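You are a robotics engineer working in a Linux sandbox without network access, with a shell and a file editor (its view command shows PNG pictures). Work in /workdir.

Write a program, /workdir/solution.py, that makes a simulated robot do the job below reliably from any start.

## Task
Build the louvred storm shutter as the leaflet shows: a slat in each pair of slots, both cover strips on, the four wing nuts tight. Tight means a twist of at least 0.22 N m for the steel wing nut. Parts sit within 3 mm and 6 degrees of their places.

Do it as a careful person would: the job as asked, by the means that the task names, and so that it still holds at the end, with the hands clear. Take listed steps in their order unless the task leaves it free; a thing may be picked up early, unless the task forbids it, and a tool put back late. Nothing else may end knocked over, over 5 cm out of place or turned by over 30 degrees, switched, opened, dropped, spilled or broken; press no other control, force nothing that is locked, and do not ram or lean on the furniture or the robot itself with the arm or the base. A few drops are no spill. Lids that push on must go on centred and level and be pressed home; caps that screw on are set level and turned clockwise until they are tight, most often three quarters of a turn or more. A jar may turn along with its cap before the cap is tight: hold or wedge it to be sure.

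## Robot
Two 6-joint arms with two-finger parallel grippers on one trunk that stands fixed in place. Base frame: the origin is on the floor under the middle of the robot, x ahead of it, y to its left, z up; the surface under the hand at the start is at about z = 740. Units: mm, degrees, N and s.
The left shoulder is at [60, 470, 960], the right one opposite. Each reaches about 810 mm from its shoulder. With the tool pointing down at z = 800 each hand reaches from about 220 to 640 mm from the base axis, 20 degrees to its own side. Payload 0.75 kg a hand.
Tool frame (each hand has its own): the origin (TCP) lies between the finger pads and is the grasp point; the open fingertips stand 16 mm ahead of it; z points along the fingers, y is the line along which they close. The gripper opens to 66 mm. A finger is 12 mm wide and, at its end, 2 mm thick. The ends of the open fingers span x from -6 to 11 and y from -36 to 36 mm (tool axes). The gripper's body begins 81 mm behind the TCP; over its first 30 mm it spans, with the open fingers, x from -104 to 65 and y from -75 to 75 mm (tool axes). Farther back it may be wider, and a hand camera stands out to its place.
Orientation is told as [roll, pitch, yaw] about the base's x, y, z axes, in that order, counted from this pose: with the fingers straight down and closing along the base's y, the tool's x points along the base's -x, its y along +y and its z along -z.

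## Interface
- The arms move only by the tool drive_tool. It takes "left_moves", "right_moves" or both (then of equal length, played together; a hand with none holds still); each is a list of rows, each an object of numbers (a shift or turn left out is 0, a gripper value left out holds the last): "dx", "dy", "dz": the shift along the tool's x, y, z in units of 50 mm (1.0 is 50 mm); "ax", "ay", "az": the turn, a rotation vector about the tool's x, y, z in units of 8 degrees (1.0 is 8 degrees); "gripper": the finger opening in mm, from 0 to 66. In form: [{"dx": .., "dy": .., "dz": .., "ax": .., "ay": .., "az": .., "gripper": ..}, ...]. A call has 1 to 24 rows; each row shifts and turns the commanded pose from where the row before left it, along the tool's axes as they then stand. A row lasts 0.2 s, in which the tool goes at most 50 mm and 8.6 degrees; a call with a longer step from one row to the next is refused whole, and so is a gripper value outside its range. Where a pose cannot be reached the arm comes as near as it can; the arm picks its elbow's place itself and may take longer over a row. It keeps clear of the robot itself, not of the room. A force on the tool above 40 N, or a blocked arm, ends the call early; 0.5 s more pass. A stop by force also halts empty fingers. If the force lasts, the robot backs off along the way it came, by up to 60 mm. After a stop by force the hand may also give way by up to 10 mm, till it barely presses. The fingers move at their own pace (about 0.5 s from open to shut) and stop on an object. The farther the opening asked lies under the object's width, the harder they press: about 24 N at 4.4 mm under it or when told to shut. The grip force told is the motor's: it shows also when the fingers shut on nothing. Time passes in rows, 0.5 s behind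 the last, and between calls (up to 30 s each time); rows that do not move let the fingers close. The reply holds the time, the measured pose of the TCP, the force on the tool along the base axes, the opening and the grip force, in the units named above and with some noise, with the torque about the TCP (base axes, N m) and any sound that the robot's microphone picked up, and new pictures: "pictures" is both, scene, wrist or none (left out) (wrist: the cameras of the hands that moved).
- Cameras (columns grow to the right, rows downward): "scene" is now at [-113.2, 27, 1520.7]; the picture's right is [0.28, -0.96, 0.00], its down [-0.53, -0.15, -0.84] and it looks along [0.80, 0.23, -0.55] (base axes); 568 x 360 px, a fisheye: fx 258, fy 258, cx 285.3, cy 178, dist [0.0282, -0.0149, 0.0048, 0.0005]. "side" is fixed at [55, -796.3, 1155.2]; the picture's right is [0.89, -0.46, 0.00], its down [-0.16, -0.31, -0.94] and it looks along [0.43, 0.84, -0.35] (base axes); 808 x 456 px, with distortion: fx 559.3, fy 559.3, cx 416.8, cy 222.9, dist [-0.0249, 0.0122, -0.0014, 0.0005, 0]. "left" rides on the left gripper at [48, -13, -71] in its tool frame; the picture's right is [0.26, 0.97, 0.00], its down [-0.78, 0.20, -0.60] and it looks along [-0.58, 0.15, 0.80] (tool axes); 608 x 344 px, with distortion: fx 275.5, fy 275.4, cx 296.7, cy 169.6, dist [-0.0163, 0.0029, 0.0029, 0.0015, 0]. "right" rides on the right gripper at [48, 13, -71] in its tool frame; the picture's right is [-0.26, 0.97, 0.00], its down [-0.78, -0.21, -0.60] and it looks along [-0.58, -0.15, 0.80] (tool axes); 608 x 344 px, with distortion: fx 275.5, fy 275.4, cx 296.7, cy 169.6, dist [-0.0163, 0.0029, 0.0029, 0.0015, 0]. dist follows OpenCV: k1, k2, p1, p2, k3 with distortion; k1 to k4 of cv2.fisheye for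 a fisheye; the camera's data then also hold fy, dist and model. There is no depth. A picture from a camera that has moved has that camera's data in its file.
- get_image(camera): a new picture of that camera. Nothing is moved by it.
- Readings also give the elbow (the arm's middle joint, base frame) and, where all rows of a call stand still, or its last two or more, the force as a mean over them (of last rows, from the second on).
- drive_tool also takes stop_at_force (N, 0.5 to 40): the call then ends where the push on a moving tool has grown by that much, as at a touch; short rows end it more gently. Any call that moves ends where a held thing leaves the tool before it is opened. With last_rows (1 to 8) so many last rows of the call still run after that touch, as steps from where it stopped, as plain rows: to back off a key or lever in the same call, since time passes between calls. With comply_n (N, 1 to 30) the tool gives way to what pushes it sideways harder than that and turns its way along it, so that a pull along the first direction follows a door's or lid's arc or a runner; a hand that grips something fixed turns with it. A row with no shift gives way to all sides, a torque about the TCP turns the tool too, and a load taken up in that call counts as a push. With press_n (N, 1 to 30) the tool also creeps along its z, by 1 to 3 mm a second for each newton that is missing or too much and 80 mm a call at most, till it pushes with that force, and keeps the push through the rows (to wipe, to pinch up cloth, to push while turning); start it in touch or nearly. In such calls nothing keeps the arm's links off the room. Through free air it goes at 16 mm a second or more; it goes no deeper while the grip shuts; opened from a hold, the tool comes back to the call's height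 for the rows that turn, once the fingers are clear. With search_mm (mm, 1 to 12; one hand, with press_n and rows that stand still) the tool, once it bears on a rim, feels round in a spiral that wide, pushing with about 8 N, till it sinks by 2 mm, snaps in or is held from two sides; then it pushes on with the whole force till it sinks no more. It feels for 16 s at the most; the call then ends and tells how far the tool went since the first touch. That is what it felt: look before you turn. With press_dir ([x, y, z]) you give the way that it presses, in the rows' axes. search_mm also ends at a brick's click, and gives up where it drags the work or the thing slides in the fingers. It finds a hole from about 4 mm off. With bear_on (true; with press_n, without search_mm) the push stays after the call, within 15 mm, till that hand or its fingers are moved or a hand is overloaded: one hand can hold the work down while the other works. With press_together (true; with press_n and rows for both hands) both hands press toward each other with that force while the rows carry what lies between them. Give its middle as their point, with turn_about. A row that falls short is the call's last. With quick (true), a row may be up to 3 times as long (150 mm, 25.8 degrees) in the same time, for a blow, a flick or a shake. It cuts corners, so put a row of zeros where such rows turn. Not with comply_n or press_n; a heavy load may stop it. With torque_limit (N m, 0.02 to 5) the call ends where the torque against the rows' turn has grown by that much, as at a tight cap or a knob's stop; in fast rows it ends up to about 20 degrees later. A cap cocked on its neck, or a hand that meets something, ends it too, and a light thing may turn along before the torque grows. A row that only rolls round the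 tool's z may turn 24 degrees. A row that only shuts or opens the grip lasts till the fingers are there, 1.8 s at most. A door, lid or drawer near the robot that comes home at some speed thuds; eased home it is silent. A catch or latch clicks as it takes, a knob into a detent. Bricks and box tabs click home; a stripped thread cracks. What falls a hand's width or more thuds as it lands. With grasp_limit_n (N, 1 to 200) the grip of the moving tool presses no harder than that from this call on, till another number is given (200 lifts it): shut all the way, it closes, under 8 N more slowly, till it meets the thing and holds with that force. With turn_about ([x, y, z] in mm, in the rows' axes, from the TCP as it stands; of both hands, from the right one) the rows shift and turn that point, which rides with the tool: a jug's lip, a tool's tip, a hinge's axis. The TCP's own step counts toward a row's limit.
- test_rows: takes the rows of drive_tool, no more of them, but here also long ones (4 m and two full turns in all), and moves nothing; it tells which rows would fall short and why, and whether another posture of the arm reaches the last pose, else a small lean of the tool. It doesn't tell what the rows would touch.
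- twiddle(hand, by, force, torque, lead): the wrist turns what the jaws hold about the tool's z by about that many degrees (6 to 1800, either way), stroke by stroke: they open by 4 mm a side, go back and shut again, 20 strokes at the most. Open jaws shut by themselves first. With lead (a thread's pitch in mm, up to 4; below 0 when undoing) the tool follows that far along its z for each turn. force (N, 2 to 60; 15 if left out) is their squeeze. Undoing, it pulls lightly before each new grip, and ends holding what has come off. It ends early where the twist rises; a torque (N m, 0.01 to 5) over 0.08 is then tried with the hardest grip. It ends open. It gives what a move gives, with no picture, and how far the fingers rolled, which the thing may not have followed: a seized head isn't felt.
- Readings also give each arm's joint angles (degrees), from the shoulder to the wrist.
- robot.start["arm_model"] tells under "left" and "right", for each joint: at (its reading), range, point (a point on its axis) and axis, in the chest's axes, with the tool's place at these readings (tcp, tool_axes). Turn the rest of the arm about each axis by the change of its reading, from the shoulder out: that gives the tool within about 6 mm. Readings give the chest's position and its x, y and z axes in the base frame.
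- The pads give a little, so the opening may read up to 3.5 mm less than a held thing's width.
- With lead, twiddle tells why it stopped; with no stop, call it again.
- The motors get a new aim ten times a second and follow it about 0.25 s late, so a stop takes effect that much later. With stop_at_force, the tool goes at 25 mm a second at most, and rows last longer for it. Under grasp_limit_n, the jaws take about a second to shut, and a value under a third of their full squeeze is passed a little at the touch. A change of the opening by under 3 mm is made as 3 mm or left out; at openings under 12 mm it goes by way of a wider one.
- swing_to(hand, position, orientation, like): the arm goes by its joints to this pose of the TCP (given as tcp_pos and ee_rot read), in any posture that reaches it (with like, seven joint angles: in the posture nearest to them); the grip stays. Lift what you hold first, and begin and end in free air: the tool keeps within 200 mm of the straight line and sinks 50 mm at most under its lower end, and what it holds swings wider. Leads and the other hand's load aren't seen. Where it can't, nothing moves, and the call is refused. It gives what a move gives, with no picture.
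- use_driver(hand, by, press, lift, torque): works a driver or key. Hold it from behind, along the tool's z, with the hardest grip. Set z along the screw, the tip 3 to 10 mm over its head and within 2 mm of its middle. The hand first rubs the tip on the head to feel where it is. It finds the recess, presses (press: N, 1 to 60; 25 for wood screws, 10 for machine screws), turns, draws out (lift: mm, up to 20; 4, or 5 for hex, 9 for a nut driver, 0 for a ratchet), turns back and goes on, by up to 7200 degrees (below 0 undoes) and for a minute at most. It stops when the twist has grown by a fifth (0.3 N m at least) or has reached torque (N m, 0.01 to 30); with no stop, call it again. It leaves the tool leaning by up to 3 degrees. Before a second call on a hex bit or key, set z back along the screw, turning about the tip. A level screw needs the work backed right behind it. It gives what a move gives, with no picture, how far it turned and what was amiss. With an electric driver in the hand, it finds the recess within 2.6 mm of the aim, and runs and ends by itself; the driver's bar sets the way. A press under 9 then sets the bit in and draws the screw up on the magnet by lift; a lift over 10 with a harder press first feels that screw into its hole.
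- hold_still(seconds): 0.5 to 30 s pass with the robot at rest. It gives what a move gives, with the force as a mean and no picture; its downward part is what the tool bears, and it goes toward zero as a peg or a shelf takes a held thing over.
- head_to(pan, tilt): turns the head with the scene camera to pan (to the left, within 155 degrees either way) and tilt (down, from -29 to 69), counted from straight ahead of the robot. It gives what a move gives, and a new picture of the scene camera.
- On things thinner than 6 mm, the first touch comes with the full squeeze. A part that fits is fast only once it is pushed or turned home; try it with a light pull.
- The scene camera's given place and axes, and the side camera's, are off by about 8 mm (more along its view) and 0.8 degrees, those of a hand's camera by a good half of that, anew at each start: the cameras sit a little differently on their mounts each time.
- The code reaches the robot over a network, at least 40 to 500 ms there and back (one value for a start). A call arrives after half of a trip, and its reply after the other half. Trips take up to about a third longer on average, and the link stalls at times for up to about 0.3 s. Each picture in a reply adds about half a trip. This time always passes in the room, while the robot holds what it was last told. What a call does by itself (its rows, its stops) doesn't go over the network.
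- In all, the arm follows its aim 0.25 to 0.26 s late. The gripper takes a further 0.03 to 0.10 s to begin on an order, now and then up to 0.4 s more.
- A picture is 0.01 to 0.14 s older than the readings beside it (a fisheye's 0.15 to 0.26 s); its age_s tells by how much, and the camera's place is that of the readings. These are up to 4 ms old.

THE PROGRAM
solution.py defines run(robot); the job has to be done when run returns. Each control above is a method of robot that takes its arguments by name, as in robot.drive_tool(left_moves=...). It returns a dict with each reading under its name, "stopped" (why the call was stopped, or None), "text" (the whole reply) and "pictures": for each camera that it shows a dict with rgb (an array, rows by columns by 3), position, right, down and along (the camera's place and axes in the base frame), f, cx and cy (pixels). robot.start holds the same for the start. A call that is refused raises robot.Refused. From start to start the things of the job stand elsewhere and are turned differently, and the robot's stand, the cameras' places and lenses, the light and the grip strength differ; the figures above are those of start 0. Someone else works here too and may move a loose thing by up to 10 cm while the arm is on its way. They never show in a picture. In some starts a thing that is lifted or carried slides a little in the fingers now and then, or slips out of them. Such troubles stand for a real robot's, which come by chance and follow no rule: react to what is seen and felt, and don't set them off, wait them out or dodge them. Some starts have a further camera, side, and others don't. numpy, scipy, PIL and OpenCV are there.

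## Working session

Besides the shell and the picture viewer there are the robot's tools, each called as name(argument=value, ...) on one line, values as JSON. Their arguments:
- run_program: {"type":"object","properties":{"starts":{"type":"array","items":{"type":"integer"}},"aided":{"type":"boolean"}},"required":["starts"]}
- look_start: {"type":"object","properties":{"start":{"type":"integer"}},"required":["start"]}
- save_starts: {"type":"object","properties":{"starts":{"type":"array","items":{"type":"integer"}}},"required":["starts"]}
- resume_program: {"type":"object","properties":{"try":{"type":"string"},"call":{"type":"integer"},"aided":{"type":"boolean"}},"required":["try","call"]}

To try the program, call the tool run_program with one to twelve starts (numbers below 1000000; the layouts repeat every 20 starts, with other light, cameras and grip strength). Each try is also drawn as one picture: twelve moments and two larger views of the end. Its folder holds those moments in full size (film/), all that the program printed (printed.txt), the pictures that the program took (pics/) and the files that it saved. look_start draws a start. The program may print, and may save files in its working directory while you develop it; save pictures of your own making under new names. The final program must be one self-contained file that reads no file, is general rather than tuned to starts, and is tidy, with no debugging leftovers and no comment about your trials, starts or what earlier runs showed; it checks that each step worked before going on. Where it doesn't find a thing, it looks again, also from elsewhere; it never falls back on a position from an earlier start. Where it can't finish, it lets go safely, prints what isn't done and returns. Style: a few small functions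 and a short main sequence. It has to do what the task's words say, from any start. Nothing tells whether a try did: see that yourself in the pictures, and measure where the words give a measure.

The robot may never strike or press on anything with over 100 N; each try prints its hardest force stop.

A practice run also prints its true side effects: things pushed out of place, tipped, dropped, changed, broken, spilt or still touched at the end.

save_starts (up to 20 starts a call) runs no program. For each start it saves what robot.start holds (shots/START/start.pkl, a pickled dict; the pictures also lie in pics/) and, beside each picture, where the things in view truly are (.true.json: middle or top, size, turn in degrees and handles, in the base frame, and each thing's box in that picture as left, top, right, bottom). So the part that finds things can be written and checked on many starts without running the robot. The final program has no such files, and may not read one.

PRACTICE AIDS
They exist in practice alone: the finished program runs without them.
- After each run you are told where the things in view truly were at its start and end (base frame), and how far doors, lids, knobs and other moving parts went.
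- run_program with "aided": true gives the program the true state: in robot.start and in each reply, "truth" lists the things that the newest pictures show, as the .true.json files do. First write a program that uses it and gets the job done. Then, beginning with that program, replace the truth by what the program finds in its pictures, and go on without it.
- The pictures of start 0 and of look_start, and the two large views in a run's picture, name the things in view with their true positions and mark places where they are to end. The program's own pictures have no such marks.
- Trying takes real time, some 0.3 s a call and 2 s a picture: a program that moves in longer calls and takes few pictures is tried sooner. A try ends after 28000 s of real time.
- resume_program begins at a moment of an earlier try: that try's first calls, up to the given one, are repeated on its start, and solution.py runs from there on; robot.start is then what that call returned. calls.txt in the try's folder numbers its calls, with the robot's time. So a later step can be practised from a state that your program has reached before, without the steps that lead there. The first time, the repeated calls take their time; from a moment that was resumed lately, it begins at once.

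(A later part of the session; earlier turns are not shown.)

View /workdir/v/end82.png

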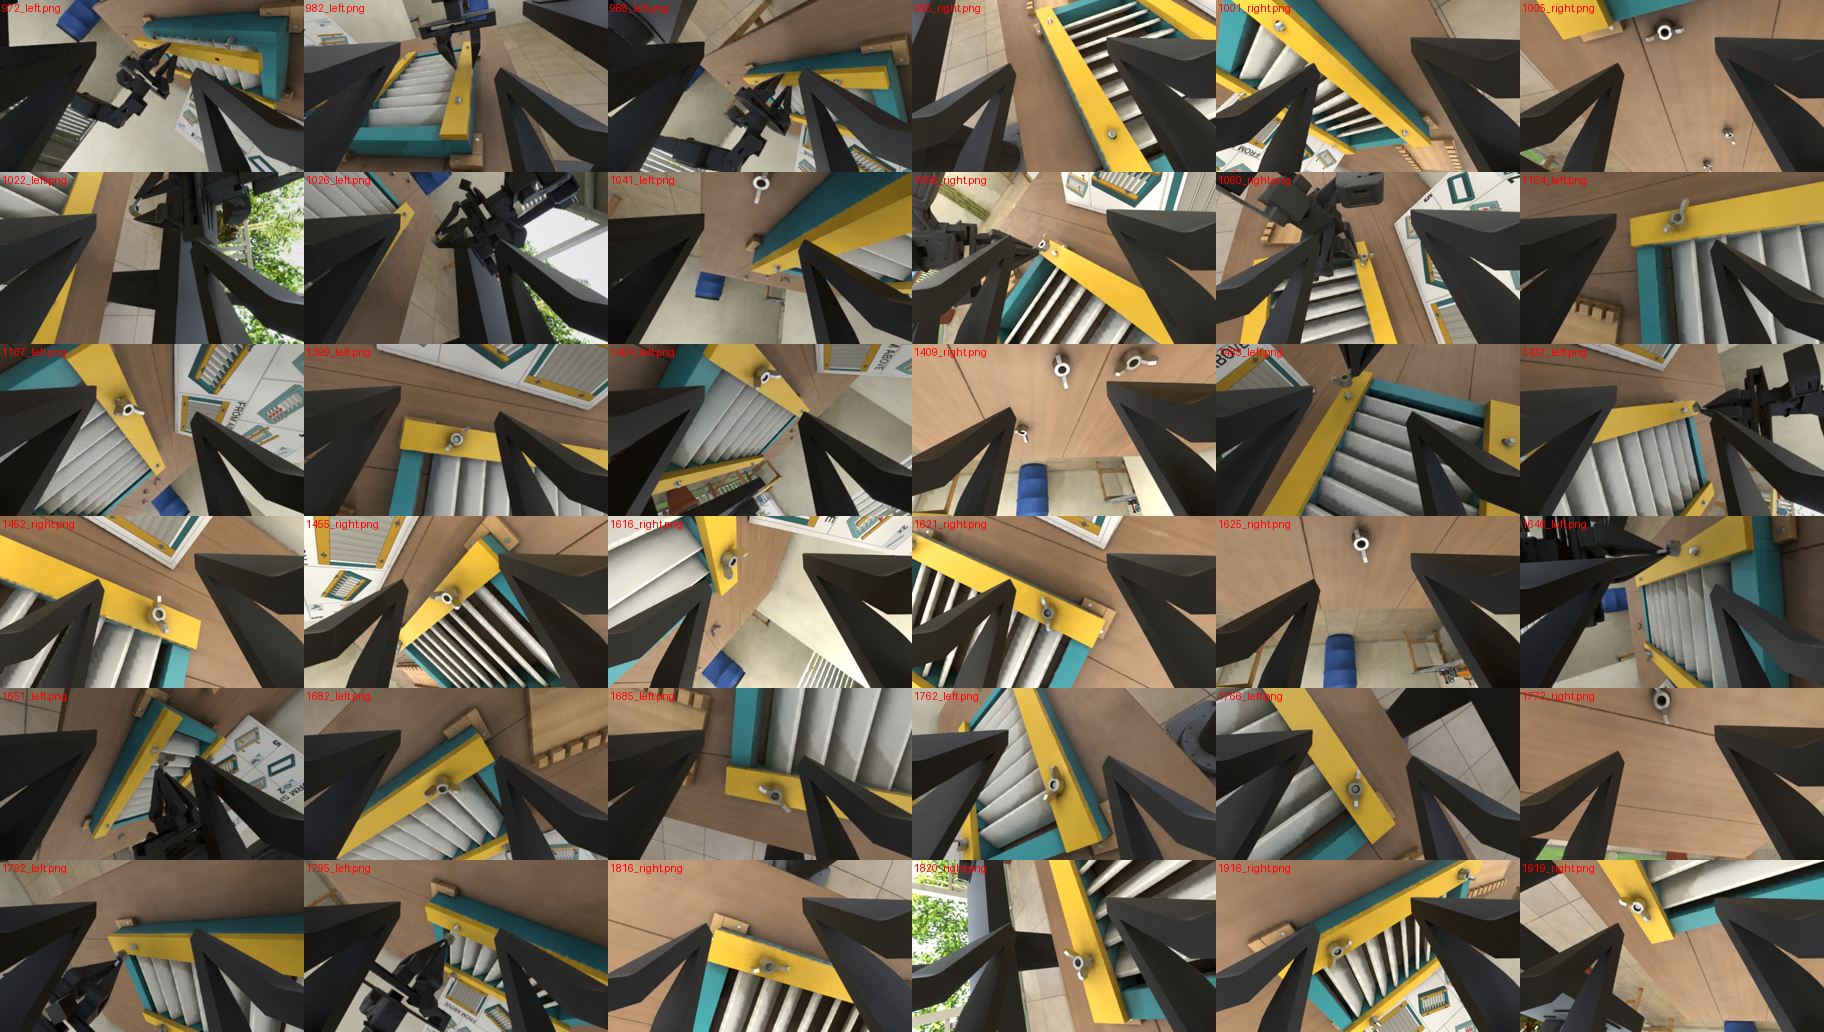

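View /workdir/v/end88.png

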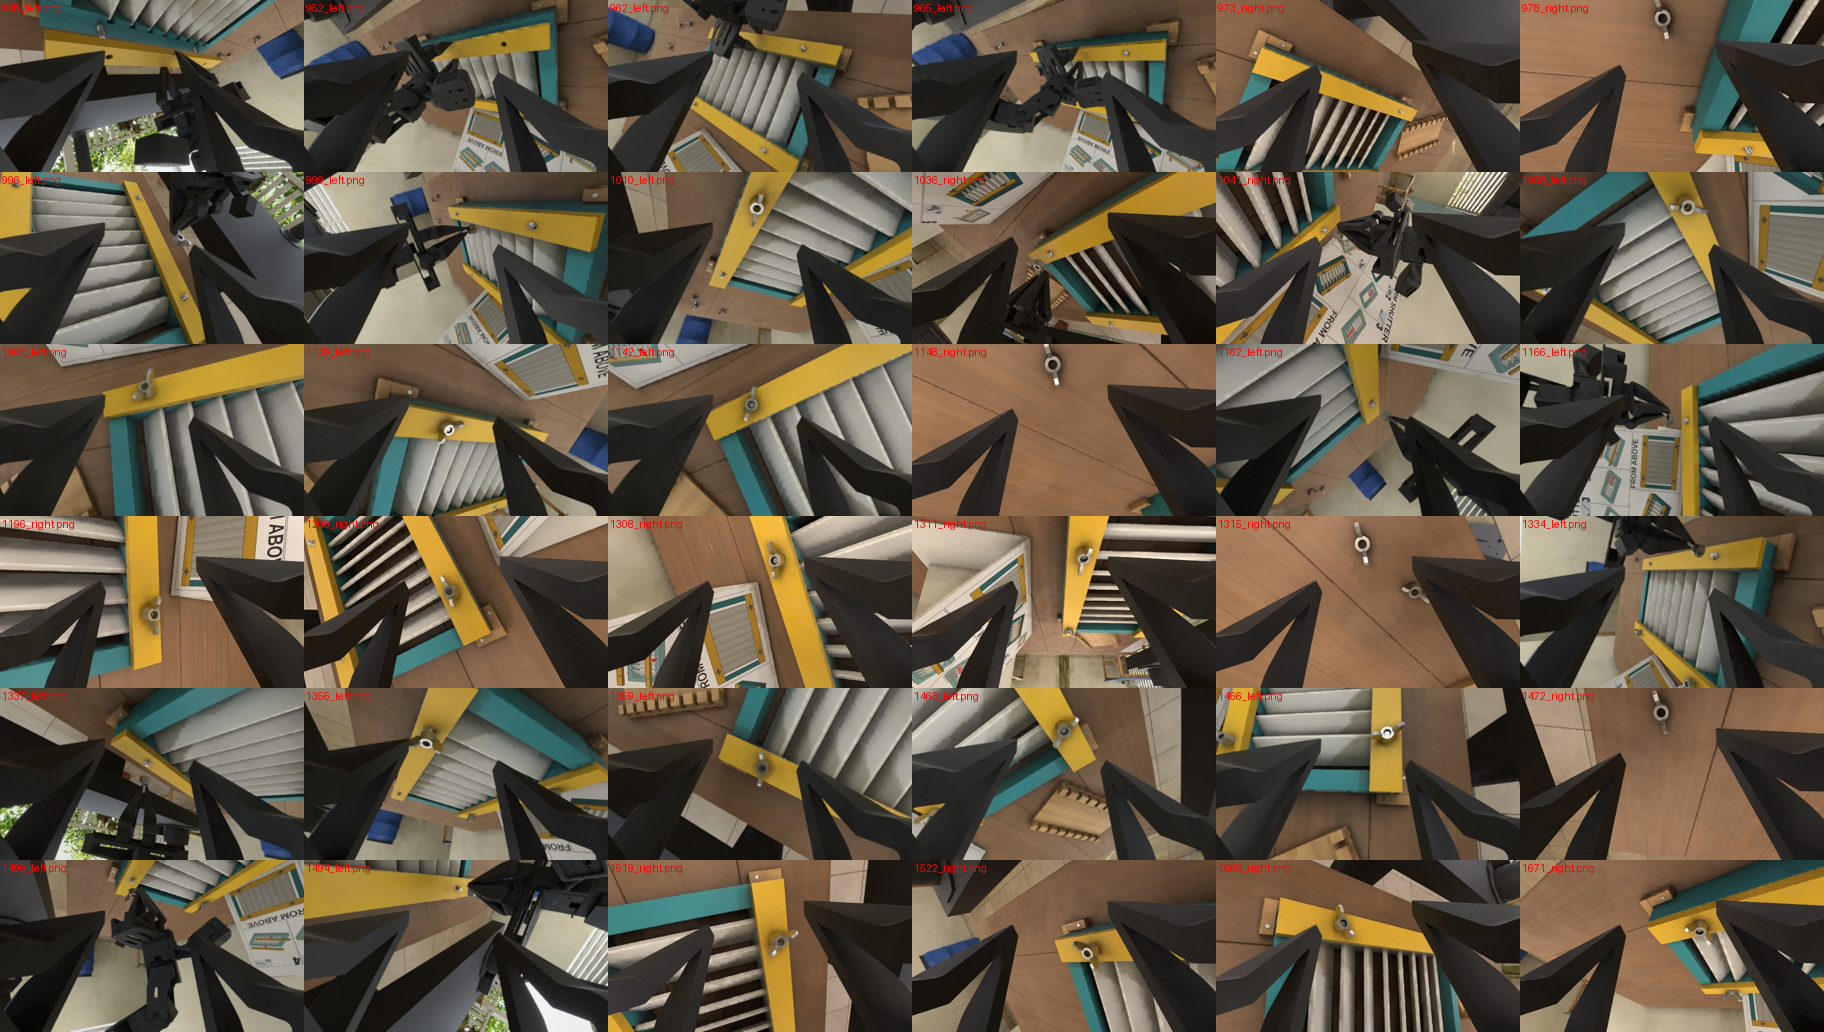

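run_program(starts=[92,93,94,95,96,97,98,99,102,119], aided=false)

```text
start 92: the program ran to its end; ended at 3144 s after 1893 calls; force stops 0; side effects: none; picture: runs/042_start92/film.png
truly, at the start (base frame, mm): white louvre slat middle [455.0, 443.0, 772.0], turned -69.0 degrees; white louvre slat middle [465.0, 418.0, 772.0], turned -69.0 degrees; white louvre slat middle [474.0, 393.0, 772.0], turned -69.0 degrees; white louvre slat middle [484.0, 368.0, 772.0], turned -69.0 degrees; white louvre slat middle [494.0, 342.0, 772.0], turned -69.0 degrees; white louvre slat middle [503.0, 317.0, 772.0], turned -69.0 degrees; white louvre slat middle [513.0, 292.0, 772.0], turned -69.0 degrees; white louvre slat middle [523.0, 267.0, 772.0], turned -69.0 degrees; yellow cover strip middle [441.0, -261.0, 746.0], turned -2.0 degrees; yellow cover strip middle [460.0, -338.0, 746.0], turned 0.0 degrees; steel wing nut middle [450.0, -413.0, 750.0], turned -172.0 degrees; steel wing nut middle [364.0, -489.0, 750.0], turned 137.0 degrees; steel wing nut middle [703.0, -303.0, 750.0], turned 25.0 degrees; steel wing nut middle [365.0, -400.0, 750.0], turned 57.0 degrees; teal shutter frame middle [440.0, 0.0, 772.0], turned -90.0 degrees; wooden slat holder middle [489.0, 355.0, 751.0], turned -69.0 degrees
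truly, at the end (base frame, mm): white louvre slat middle [441.0, -126.0, 763.0], turned 90.0 degrees; white louvre slat middle [441.0, -54.0, 763.0], turned 90.0 degrees; white louvre slat middle [440.0, -18.0, 763.0], turned 90.0 degrees; white louvre slat middle [440.0, 54.0, 763.0], turned 90.0 degrees; white louvre slat middle [440.0, 126.0, 763.0], turned 90.0 degrees; white louvre slat middle [440.0, 90.0, 763.0], turned 90.0 degrees; white louvre slat middle [441.0, 18.0, 763.0], turned -90.0 degrees; white louvre slat middle [441.0, -90.0, 763.0], turned -90.0 degrees; yellow cover strip middle [333.0, 1.0, 790.0], turned -90.0 degrees; yellow cover strip middle [549.0, 1.0, 790.0], turned -90.0 degrees; steel wing nut middle [549.0, 120.0, 806.0], turned 160.0 degrees; steel wing nut middle [333.0, 120.0, 806.0], turned 65.0 degrees; steel wing nut middle [332.0, -120.0, 806.0], turned 153.0 degrees; steel wing nut middle [548.0, -120.0, 806.0], turned 172.0 degrees
A try has failed: the slat does not enter its slots.
A try has failed: the cover strip does not go onto its studs.
A try has failed: the left arm is stopped: stopped in row 15 (left hand): the arm was blocked; the commanded pose is now the measured one.
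A try has failed: the right arm is stopped: stopped in row 8 (right hand): the arm was blocked; the commanded pose is now the measured one.
The shutter is built.

start 93: the program ran to its end; ended at 2098 s after 1296 calls; force stops 0; side effects: none; picture: runs/042_start93/film.png
truly, at the start (base frame, mm): white louvre slat middle [355.0, 406.0, 772.0], turned -84.0 degrees; white louvre slat middle [357.0, 379.0, 772.0], turned -84.0 degrees; white louvre slat middle [360.0, 352.0, 772.0], turned -84.0 degrees; white louvre slat middle [363.0, 325.0, 772.0], turned -84.0 degrees; white louvre slat middle [366.0, 298.0, 772.0], turned -84.0 degrees; white louvre slat middle [369.0, 271.0, 772.0], turned -84.0 degrees; white louvre slat middle [372.0, 244.0, 772.0], turned -84.0 degrees; white louvre slat middle [375.0, 218.0, 772.0], turned -84.0 degrees; yellow cover strip middle [418.0, -298.0, 746.0], turned 2.0 degrees; yellow cover strip middle [473.0, -384.0, 746.0], turned 6.0 degrees; steel wing nut middle [592.0, -473.0, 750.0], turned 139.0 degrees; steel wing nut middle [244.0, -96.0, 750.0], turned -76.0 degrees; steel wing nut middle [251.0, -398.0, 750.0], turned -26.0 degrees; steel wing nut middle [599.0, -163.0, 750.0], turned -113.0 degrees; wooden slat holder middle [365.0, 312.0, 751.0], turned -84.0 degrees; teal shutter frame middle [440.0, -50.0, 772.0], turned -90.0 degrees
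truly, at the end (base frame, mm): white louvre slat middle [441.0, -140.0, 763.0], turned 90.0 degrees; white louvre slat middle [441.0, -104.0, 763.0], turned 90.0 degrees; white louvre slat middle [441.0, -68.0, 763.0], turned 90.0 degrees; white louvre slat middle [440.0, -32.0, 763.0], turned 90.0 degrees; white louvre slat middle [441.0, 4.0, 763.0], turned 90.0 degrees; white louvre slat middle [439.0, 40.0, 763.0], turned -90.0 degrees; white louvre slat middle [356.0, 171.0, 754.0], turned -90.0 degrees; white louvre slat middle [440.0, 76.0, 763.0], turned -90.0 degrees; yellow cover strip middle [418.0, -298.0, 746.0], turned 2.0 degrees; yellow cover strip middle [473.0, -384.0, 746.0], turned 6.0 degrees; steel wing nut middle [592.0, -473.0, 750.0], turned 139.0 degrees; steel wing nut middle [244.0, -96.0, 750.0], turned -76.0 degrees; steel wing nut middle [251.0, -398.0, 750.0], turned -26.0 degrees; steel wing nut middle [599.0, -163.0, 750.0], turned -113.0 degrees; wooden slat holder middle [365.0, 312.0, 751.0], turned -84.0 degrees
A try has failed: the slat has slipped out of the fingers.
A try has failed: the slat has slipped out of the fingers.
A try has failed: no slat is within reach.
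A try has failed: no slat is within reach.
A try has failed: no slat is within reach.
A try has failed: no slat is within reach.
A try has failed: no slat is within reach.
A try has failed: no slat is within reach.
A try has failed: no slat is within reach.
A try has failed: no slat is within reach.
Stopped, because a slat cannot be fitted. Not done: the slat at -126, the cover strip at 108, the cover strip at -108, the wing nut at (108, 120), the wing nut at (108, -120), the wing nut at (-108, 120), the wing nut at (-108, -120).

start 94: the program ran to its end; ended at 4364 s after 2129 calls; force stops 0; side effects: none; picture: runs/042_start94/film.png
truly, at the start (base frame, mm): white louvre slat middle [492.0, 518.0, 772.0], turned -113.0 degrees; white louvre slat middle [481.0, 493.0, 772.0], turned -113.0 degrees; white louvre slat middle [470.0, 469.0, 772.0], turned -113.0 degrees; white louvre slat middle [460.0, 444.0, 772.0], turned -113.0 degrees; white louvre slat middle [449.0, 419.0, 772.0], turned -113.0 degrees; white louvre slat middle [439.0, 394.0, 772.0], turned -113.0 degrees; white louvre slat middle [428.0, 369.0, 772.0], turned -113.0 degrees; white louvre slat middle [418.0, 344.0, 772.0], turned -113.0 degrees; yellow cover strip middle [541.0, -210.0, 746.0], turned 1.0 degrees; yellow cover strip middle [485.0, -270.0, 746.0], turned 0.0 degrees; steel wing nut middle [432.0, -363.0, 750.0], turned 169.0 degrees; steel wing nut middle [424.0, -439.0, 750.0], turned 64.0 degrees; steel wing nut middle [528.0, -320.0, 750.0], turned -169.0 degrees; steel wing nut middle [765.0, -312.0, 750.0], turned -132.0 degrees; wooden slat holder middle [455.0, 431.0, 751.0], turned -113.0 degrees; teal shutter frame middle [490.0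, 50.0, 772.0], turned -90.0 degrees
truly, at the end (base frame, mm): white louvre slat middle [490.0, 104.0, 763.0], turned -90.0 degrees; white louvre slat middle [490.0, 68.0, 763.0], turned 90.0 degrees; white louvre slat middle [489.0, 32.0, 763.0], turned 90.0 degrees; white louvre slat middle [489.0, -4.0, 763.0], turned -90.0 degrees; white louvre slat middle [489.0, -40.0, 763.0], turned 90.0 degrees; white louvre slat middle [490.0, -76.0, 763.0], turned 90.0 degrees; white louvre slat middle [489.0, 140.0, 763.0], turned -90.0 degrees; white louvre slat middle [489.0, 176.0, 763.0], turned 90.0 degrees; yellow cover strip middle [598.0, 50.0, 790.0], turned 90.0 degrees; yellow cover strip middle [381.0, 51.0, 790.0], turned -90.0 degrees; steel wing nut middle [597.0, 171.0, 806.0], turned 155.0 degrees; steel wing nut middle [598.0, -69.0, 806.0], turned -135.0 degrees; steel wing nut middle [381.0, 170.0, 806.0], turned -113.0 degrees; steel wing nut middle [382.0, -70.0, 806.0], turned -67.0 degrees; wooden slat holder middle [455.0, 431.0, 751.0], turned -113.0 degrees
A try has failed: the slat does not enter its slots.
A try has failed: the slat does not enter its slots.
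A try has failed: the slat does not enter its slots.
A try has failed: the slat does not enter its slots.
A try has failed: no wing nut is within reach.
A try has failed: no wing nut is within reach.
A try has failed: no wing nut is within reach.
A try has failed: no wing nut is within reach.
A try has failed: no wing nut is within reach.
The shutter is built.

start 95: the program ran to its end; ended at 2834 s after 1673 calls; force stops 0; side effects: none; picture: runs/042_start95/film.png
truly, at the start (base frame, mm): white louvre slat middle [324.0, 418.0, 772.0], turned -101.0 degrees; white louvre slat middle [319.0, 392.0, 772.0], turned -101.0 degrees; white louvre slat middle [313.0, 365.0, 772.0], turned -101.0 degrees; white louvre slat middle [308.0, 339.0, 772.0], turned -101.0 degrees; white louvre slat middle [303.0, 312.0, 772.0], turned -101.0 degrees; white louvre slat middle [298.0, 286.0, 772.0], turned -101.0 degrees; white louvre slat middle [293.0, 259.0, 772.0], turned -101.0 degrees; white louvre slat middle [288.0, 233.0, 772.0], turned -101.0 degrees; yellow cover strip middle [449.0, -304.0, 746.0], turned -2.0 degrees; yellow cover strip middle [422.0, -377.0, 746.0], turned 3.0 degrees; steel wing nut middle [284.0, -484.0, 750.0], turned -103.0 degrees; steel wing nut middle [609.0, -464.0, 750.0], turned 148.0 degrees; steel wing nut middle [461.0, -567.0, 750.0], turned -16.0 degrees; steel wing nut middle [561.0, -174.0, 750.0], turned -94.0 degrees; teal shutter frame middle [390.0, -50.0, 772.0], turned -90.0 degrees; wooden slat holder middle [306.0, 325.0, 751.0], turned -101.0 degrees
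truly, at the end (base frame, mm): white louvre slat middle [390.0, -176.0, 763.0], turned -90.0 degrees; white louvre slat middle [390.0, -140.0, 763.0], turned 90.0 degrees; white louvre slat middle [390.0, -104.0, 763.0], turned -90.0 degrees; white louvre slat middle [391.0, -68.0, 763.0], turned -90.0 degrees; white louvre slat middle [391.0, -32.0, 763.0], turned 90.0 degrees; white louvre slat middle [390.0, 4.0, 763.0], turned -90.0 degrees; white louvre slat middle [390.0, 40.0, 763.0], turned 90.0 degrees; white louvre slat middle [390.0, 76.0, 763.0], turned -90.0 degrees; yellow cover strip middle [282.0, -49.0, 790.0], turned 90.0 degrees; yellow cover strip middle [498.0, -50.0, 790.0], turned -90.0 degrees; steel wing nut middle [281.0, -169.0, 806.0], turned -171.0 degrees; steel wing nut middle [282.0, 71.0, 806.0], turned -57.0 degrees; steel wing nut middle [497.0, -170.0, 806.0], turned -74.0 degrees; steel wing nut middle [498.0, 70.0, 806.0], turned -22.0 degrees; wooden slat holder middle [306.0, 326.0, 751.0], turned -101.0 degrees
A try has failed: the cover strip does not go onto its studs.
A try has failed: the fingers miss the wing nut.
The shutter is built.

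start 96: the program ran to its end; ended at 3069 s after 1668 calls; force stops 0; side effects: none; picture: runs/042_start96/film.png
truly, at the start (base frame, mm): white louvre slat middle [424.0, 386.0, 772.0], turned -78.0 degrees; white louvre slat middle [429.0, 359.0, 772.0], turned -78.0 degrees; white louvre slat middle [435.0, 333.0, 772.0], turned -78.0 degrees; white louvre slat middle [441.0, 306.0, 772.0], turned -78.0 degrees; white louvre slat middle [447.0, 280.0, 772.0], turned -78.0 degrees; white louvre slat middle [452.0, 254.0, 772.0], turned -78.0 degrees; white louvre slat middle [458.0, 227.0, 772.0], turned -78.0 degrees; white louvre slat middle [464.0, 201.0, 772.0], turned -78.0 degrees; yellow cover strip middle [487.0, -305.0, 746.0], turned 4.0 degrees; yellow cover strip middle [385.0, -370.0, 746.0], turned 0.0 degrees; steel wing nut middle [631.0, -450.0, 750.0], turned 168.0 degrees; steel wing nut middle [370.0, -457.0, 750.0], turned -32.0 degrees; steel wing nut middle [251.0, -312.0, 750.0], turned -105.0 degrees; steel wing nut middle [260.0, -472.0, 750.0], turned -155.0 degrees; teal shutter frame middle [390.0, -50.0, 772.0], turned -90.0 degrees; wooden slat holder middle [444.0, 293.0, 751.0], turned -78.0 degrees
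truly, at the end (base frame, mm): white louvre slat middle [389.0, -176.0, 763.0], turned 90.0 degrees; white louvre slat middle [390.0, -140.0, 763.0], turned -90.0 degrees; white louvre slat middle [390.0, -104.0, 763.0], turned 90.0 degrees; white louvre slat middle [390.0, -68.0, 763.0], turned 90.0 degrees; white louvre slat middle [389.0, -32.0, 763.0], turned -90.0 degrees; white louvre slat middle [390.0, 40.0, 763.0], turned 90.0 degrees; white louvre slat middle [390.0, 76.0, 763.0], turned 90.0 degrees; white louvre slat middle [390.0, 4.0, 763.0], turned -90.0 degrees; yellow cover strip middle [282.0, -50.0, 790.0], turned 90.0 degrees; yellow cover strip middle [497.0, -49.0, 790.0], turned -90.0 degrees; steel wing nut middle [498.0, -170.0, 806.0], turned -138.0 degrees; steel wing nut middle [497.0, 70.0, 806.0], turned -40.0 degrees; steel wing nut middle [282.0, -170.0, 806.0], turned 135.0 degrees; steel wing nut middle [281.0, 70.0, 806.0], turned 26.0 degrees
The shutter is built.

start 97: the program ran to its end; ended at 2732 s after 1563 calls; force stops 0; side effects: none; picture: runs/042_start97/film.png
truly, at the start (base frame, mm): white louvre slat middle [451.0, 559.0, 772.0], turned -123.0 degrees; white louvre slat middle [436.0, 536.0, 772.0], turned -123.0 degrees; white louvre slat middle [422.0, 513.0, 772.0], turned -123.0 degrees; white louvre slat middle [407.0, 490.0, 772.0], turned -123.0 degrees; white louvre slat middle [393.0, 468.0, 772.0], turned -123.0 degrees; white louvre slat middle [378.0, 445.0, 772.0], turned -123.0 degrees; white louvre slat middle [364.0, 422.0, 772.0], turned -123.0 degrees; white louvre slat middle [349.0, 399.0, 772.0], turned -123.0 degrees; yellow cover strip middle [382.0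, -166.0, 746.0], turned 1.0 degrees; yellow cover strip middle [371.0, -238.0, 746.0], turned -1.0 degrees; steel wing nut middle [614.0, -229.0, 750.0], turned -19.0 degrees; steel wing nut middle [579.0, -411.0, 750.0], turned 155.0 degrees; steel wing nut middle [596.0, -296.0, 750.0], turned -27.0 degrees; steel wing nut middle [271.0, -379.0, 750.0], turned 12.0 degrees; teal shutter frame middle [390.0, 100.0, 772.0], turned -90.0 degrees; wooden slat holder middle [400.0, 479.0, 751.0], turned -123.0 degrees
truly, at the end (base frame, mm): white louvre slat middle [389.0, 225.0, 763.0], turned 90.0 degrees; white louvre slat middle [389.0, 189.0, 763.0], turned 90.0 degrees; white louvre slat middle [389.0, 117.0, 763.0], turned 90.0 degrees; white louvre slat middle [389.0, 81.0, 763.0], turned 90.0 degrees; white louvre slat middle [389.0, 45.0, 763.0], turned 90.0 degrees; white louvre slat middle [390.0, 9.0, 763.0], turned 90.0 degrees; white louvre slat middle [389.0, 153.0, 763.0], turned 90.0 degrees; white louvre slat middle [390.0, -27.0, 763.0], turned -90.0 degrees; yellow cover strip middle [282.0, 99.0, 790.0], turned -90.0 degrees; yellow cover strip middle [498.0, 99.0, 790.0], turned 90.0 degrees; steel wing nut middle [282.0, -21.0, 806.0], turned 126.0 degrees; steel wing nut middle [498.0, 220.0, 806.0], turned -17.0 degrees; steel wing nut middle [498.0, -20.0, 806.0], turned 39.0 degrees; steel wing nut middle [282.0, 219.0, 806.0], turned -153.0 degrees; wooden slat holder middle [400.0, 478.0, 751.0], turned -123.0 degrees
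The shutter is built.

start 98: the program ran to its end; ended at 2926 s after 1406 calls; force stops 0; side effects: none; picture: runs/042_start98/film.png
truly, at the start (base frame, mm): white louvre slat middle [329.0, 371.0, 772.0], turned -95.0 degrees; white louvre slat middle [327.0, 344.0, 772.0], turned -95.0 degrees; white louvre slat middle [325.0, 317.0, 772.0], turned -95.0 degrees; white louvre slat middle [322.0, 290.0, 772.0], turned -95.0 degrees; white louvre slat middle [320.0, 263.0, 772.0], turned -95.0 degrees; white louvre slat middle [318.0, 237.0, 772.0], turned -95.0 degrees; white louvre slat middle [316.0, 210.0, 772.0], turned -95.0 degrees; white louvre slat middle [313.0, 183.0, 772.0], turned -95.0 degrees; yellow cover strip middle [366.0, -285.0, 746.0], turned 0.0 degrees; yellow cover strip middle [409.0, -518.0, 746.0], turned 0.0 degrees; steel wing nut middle [381.0, -342.0, 750.0], turned 112.0 degrees; steel wing nut middle [648.0, -335.0, 750.0], turned 103.0 degrees; steel wing nut middle [296.0, -445.0, 750.0], turned 162.0 degrees; steel wing nut middle [637.0, -254.0, 750.0], turned -164.0 degrees; wooden slat holder middle [321.0, 277.0, 751.0], turned -95.0 degrees; teal shutter frame middle [390.0, -50.0, 772.0], turned -90.0 degrees
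truly, at the end (base frame, mm): white louvre slat middle [390.0, -177.0, 763.0], turned 90.0 degrees; white louvre slat middle [390.0, -141.0, 763.0], turned -90.0 degrees; white louvre slat middle [390.0, -105.0, 763.0], turned 90.0 degrees; white louvre slat middle [391.0, -69.0, 763.0], turned 90.0 degrees; white louvre slat middle [391.0, -33.0, 763.0], turned 90.0 degrees; white louvre slat middle [391.0, 3.0, 763.0], turned 90.0 degrees; white louvre slat middle [391.0, 39.0, 763.0], turned -90.0 degrees; white louvre slat middle [391.0, 75.0, 763.0], turned 90.0 degrees; yellow cover strip middle [283.0, -51.0, 790.0], turned 90.0 degrees; yellow cover strip middle [499.0, -49.0, 790.0], turned -90.0 degrees; steel wing nut middle [498.0, 70.0, 806.0], turned 133.0 degrees; steel wing nut middle [283.0, -171.0, 806.0], turned 16.0 degrees; steel wing nut middle [499.0, -170.0, 806.0], turned 104.0 degrees; steel wing nut middle [282.0, 69.0, 806.0], turned -108.0 degrees
The shutter is built.

start 99: the program ran to its end; ended at 1904 s after 1205 calls; force stops 0; side effects: none; picture: runs/042_start99/film.png
truly, at the start (base frame, mm): white louvre slat middle [475.0, 514.0, 772.0], turned -60.0 degrees; white louvre slat middle [489.0, 491.0, 772.0], turned -60.0 degrees; white louvre slat middle [502.0, 468.0, 772.0], turned -60.0 degrees; white louvre slat middle [516.0, 444.0, 772.0], turned -60.0 degrees; white louvre slat middle [530.0, 421.0, 772.0], turned -60.0 degrees; white louvre slat middle [544.0, 398.0, 772.0], turned -60.0 degrees; white louvre slat middle [557.0, 374.0, 772.0], turned -60.0 degrees; white louvre slat middle [571.0, 351.0, 772.0], turned -60.0 degrees; yellow cover strip middle [426.0, -405.0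, 746.0], turned 88.0 degrees; yellow cover strip middle [703.0, -288.0, 746.0], turned -172.0 degrees; steel wing nut middle [598.0, -372.0, 750.0], turned -88.0 degrees; steel wing nut middle [363.0, -446.0, 750.0], turned 107.0 degrees; steel wing nut middle [515.0, -369.0, 750.0], turned 144.0 degrees; steel wing nut middle [652.0, -446.0, 750.0], turned -28.0 degrees; wooden slat holder middle [523.0, 433.0, 751.0], turned -60.0 degrees; teal shutter frame middle [540.0, 50.0, 772.0], turned -90.0 degrees
truly, at the end (base frame, mm): white louvre slat middle [540.0, 104.0, 763.0], turned -90.0 degrees; white louvre slat middle [540.0, 140.0, 763.0], turned 90.0 degrees; white louvre slat middle [539.0, 68.0, 763.0], turned 90.0 degrees; white louvre slat middle [539.0, 32.0, 763.0], turned 90.0 degrees; white louvre slat middle [539.0, -4.0, 763.0], turned 90.0 degrees; white louvre slat middle [539.0, -40.0, 763.0], turned 90.0 degrees; white louvre slat middle [539.0, 176.0, 763.0], turned -90.0 degrees; white louvre slat middle [579.0, 318.0, 756.0], turned 120.0 degrees; yellow cover strip middle [426.0, -405.0, 746.0], turned 88.0 degrees; yellow cover strip middle [703.0, -288.0, 746.0], turned -172.0 degrees; steel wing nut middle [598.0, -372.0, 750.0], turned -88.0 degrees; steel wing nut middle [363.0, -446.0, 750.0], turned 107.0 degrees; steel wing nut middle [515.0, -369.0, 750.0], turned 144.0 degrees; steel wing nut middle [652.0, -446.0, 750.0], turned -28.0 degrees
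A try has failed: the slat has slipped out of the fingers.
A try has failed: no slat is within reach.
A try has failed: no slat is within reach.
A try has failed: no slat is within reach.
A try has failed: no slat is within reach.
A try has failed: no slat is within reach.
A try has failed: no slat is within reach.
A try has failed: no slat is within reach.
A try has failed: no slat is within reach.
Stopped, because a slat cannot be fitted. Not done: the slat at -126, the cover strip at 108, the cover strip at -108, the wing nut at (108, 120), the wing nut at (108, -120), the wing nut at (-108, 120), the wing nut at (-108, -120).

start 102: the program ran to its end; ended at 3240 s after 1838 calls; force stops 0; side effects: none; picture: runs/042_start102/film.png
truly, at the start (base frame, mm): white louvre slat middle [509.0, 407.0, 772.0], turned -101.0 degrees; white louvre slat middle [504.0, 380.0, 772.0], turned -101.0 degrees; white louvre slat middle [498.0, 354.0, 772.0], turned -101.0 degrees; white louvre slat middle [493.0, 327.0, 772.0], turned -101.0 degrees; white louvre slat middle [488.0, 301.0, 772.0], turned -101.0 degrees; white louvre slat middle [482.0, 274.0, 772.0], turned -101.0 degrees; white louvre slat middle [477.0, 248.0, 772.0], turned -101.0 degrees; white louvre slat middle [471.0, 222.0, 772.0], turned -101.0 degrees; yellow cover strip middle [535.0, -300.0, 746.0], turned 0.0 degrees; yellow cover strip middle [514.0, -362.0, 746.0], turned 2.0 degrees; steel wing nut middle [621.0, -447.0, 750.0], turned 29.0 degrees; steel wing nut middle [483.0, -260.0, 750.0], turned -178.0 degrees; steel wing nut middle [508.0, -580.0, 750.0], turned 113.0 degrees; steel wing nut middle [553.0, -462.0, 750.0], turned -67.0 degrees;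 wooden slat holder middle [490.0, 314.0, 751.0], turned -101.0 degrees; teal shutter frame middle [540.0, -50.0, 772.0], turned -90.0 degrees
truly, at the end (base frame, mm): white louvre slat middle [539.0, 4.0, 763.0], turned 90.0 degrees; white louvre slat middle [539.0, 76.0, 763.0], turned 90.0 degrees; white louvre slat middle [539.0, 40.0, 763.0], turned -90.0 degrees; white louvre slat middle [539.0, -32.0, 763.0], turned 90.0 degrees; white louvre slat middle [539.0, -68.0, 763.0], turned 90.0 degrees; white louvre slat middle [539.0, -104.0, 763.0], turned 90.0 degrees; white louvre slat middle [540.0, -140.0, 763.0], turned 90.0 degrees; white louvre slat middle [539.0, -176.0, 763.0], turned -90.0 degrees; yellow cover strip middle [648.0, -49.0, 790.0], turned 90.0 degrees; yellow cover strip middle [432.0, -49.0, 790.0], turned -90.0 degrees; steel wing nut middle [432.0, -169.0, 806.0], turned 36.0 degrees; steel wing nut middle [433.0, 71.0, 806.0], turned -113.0 degrees; steel wing nut middle [648.0, -170.0, 806.0], turned 23.0 degrees
A try has failed: there is no place to lay the wing nut for another grip.
The shutter is built.

start 119: the program ran to its end; ended at 3204 s after 1819 calls; force stops 0; side effects: none; picture: runs/042_start119/film.png
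truly, at the start (base frame, mm): white louvre slat middle [475.0, 514.0, 772.0], turned -60.0 degrees; white louvre slat middle [489.0, 491.0, 772.0], turned -60.0 degrees; white louvre slat middle [502.0, 468.0, 772.0], turned -60.0 degrees; white louvre slat middle [516.0, 444.0, 772.0], turned -60.0 degrees; white louvre slat middle [530.0, 421.0, 772.0], turned -60.0 degrees; white louvre slat middle [544.0, 398.0, 772.0], turned -60.0 degrees; white louvre slat middle [557.0, 374.0, 772.0], turned -60.0 degrees; white louvre slat middle [571.0, 351.0, 772.0], turned -60.0 degrees; yellow cover strip middle [426.0, -405.0, 746.0], turned 88.0 degrees; yellow cover strip middle [703.0, -288.0, 746.0], turned -172.0 degrees; steel wing nut middle [598.0, -372.0, 750.0], turned -88.0 degrees; steel wing nut middle [363.0, -446.0, 750.0], turned 107.0 degrees; steel wing nut middle [515.0, -369.0, 750.0], turned 144.0 degrees; steel wing nut middle [652.0, -446.0, 750.0], turned -28.0 degrees; teal shutter frame middle [540.0, 50.0, 772.0], turned -90.0 degrees; wooden slat holder middle [523.0, 433.0, 751.0], turned -60.0 degrees
truly, at the end (base frame, mm): white louvre slat middle [540.0, 104.0, 763.0], turned -90.0 degrees; white louvre slat middle [540.0, 140.0, 763.0], turned 90.0 degrees; white louvre slat middle [539.0, 68.0, 763.0], turned 90.0 degrees; white louvre slat middle [539.0, 32.0, 763.0], turned 90.0 degrees; white louvre slat middle [539.0, -4.0, 763.0], turned 90.0 degrees; white louvre slat middle [539.0, -40.0, 763.0], turned 90.0 degrees; white louvre slat middle [540.0, -76.0, 763.0], turned -90.0 degrees; white louvre slat middle [540.0, 176.0, 763.0], turned -90.0 degrees; yellow cover strip middle [648.0, 52.0, 790.0], turned -90.0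 degrees; yellow cover strip middle [432.0, 51.0, 790.0], turned -90.0 degrees; steel wing nut middle [432.0, 170.0, 806.0], turned 47.0 degrees; steel wing nut middle [649.0, -69.0, 806.0], turned 32.0 degrees; steel wing nut middle [648.0, 171.0, 806.0], turned 157.0 degrees; steel wing nut middle [433.0, -70.0, 806.0], turned 119.0 degrees
The shutter is built.
```

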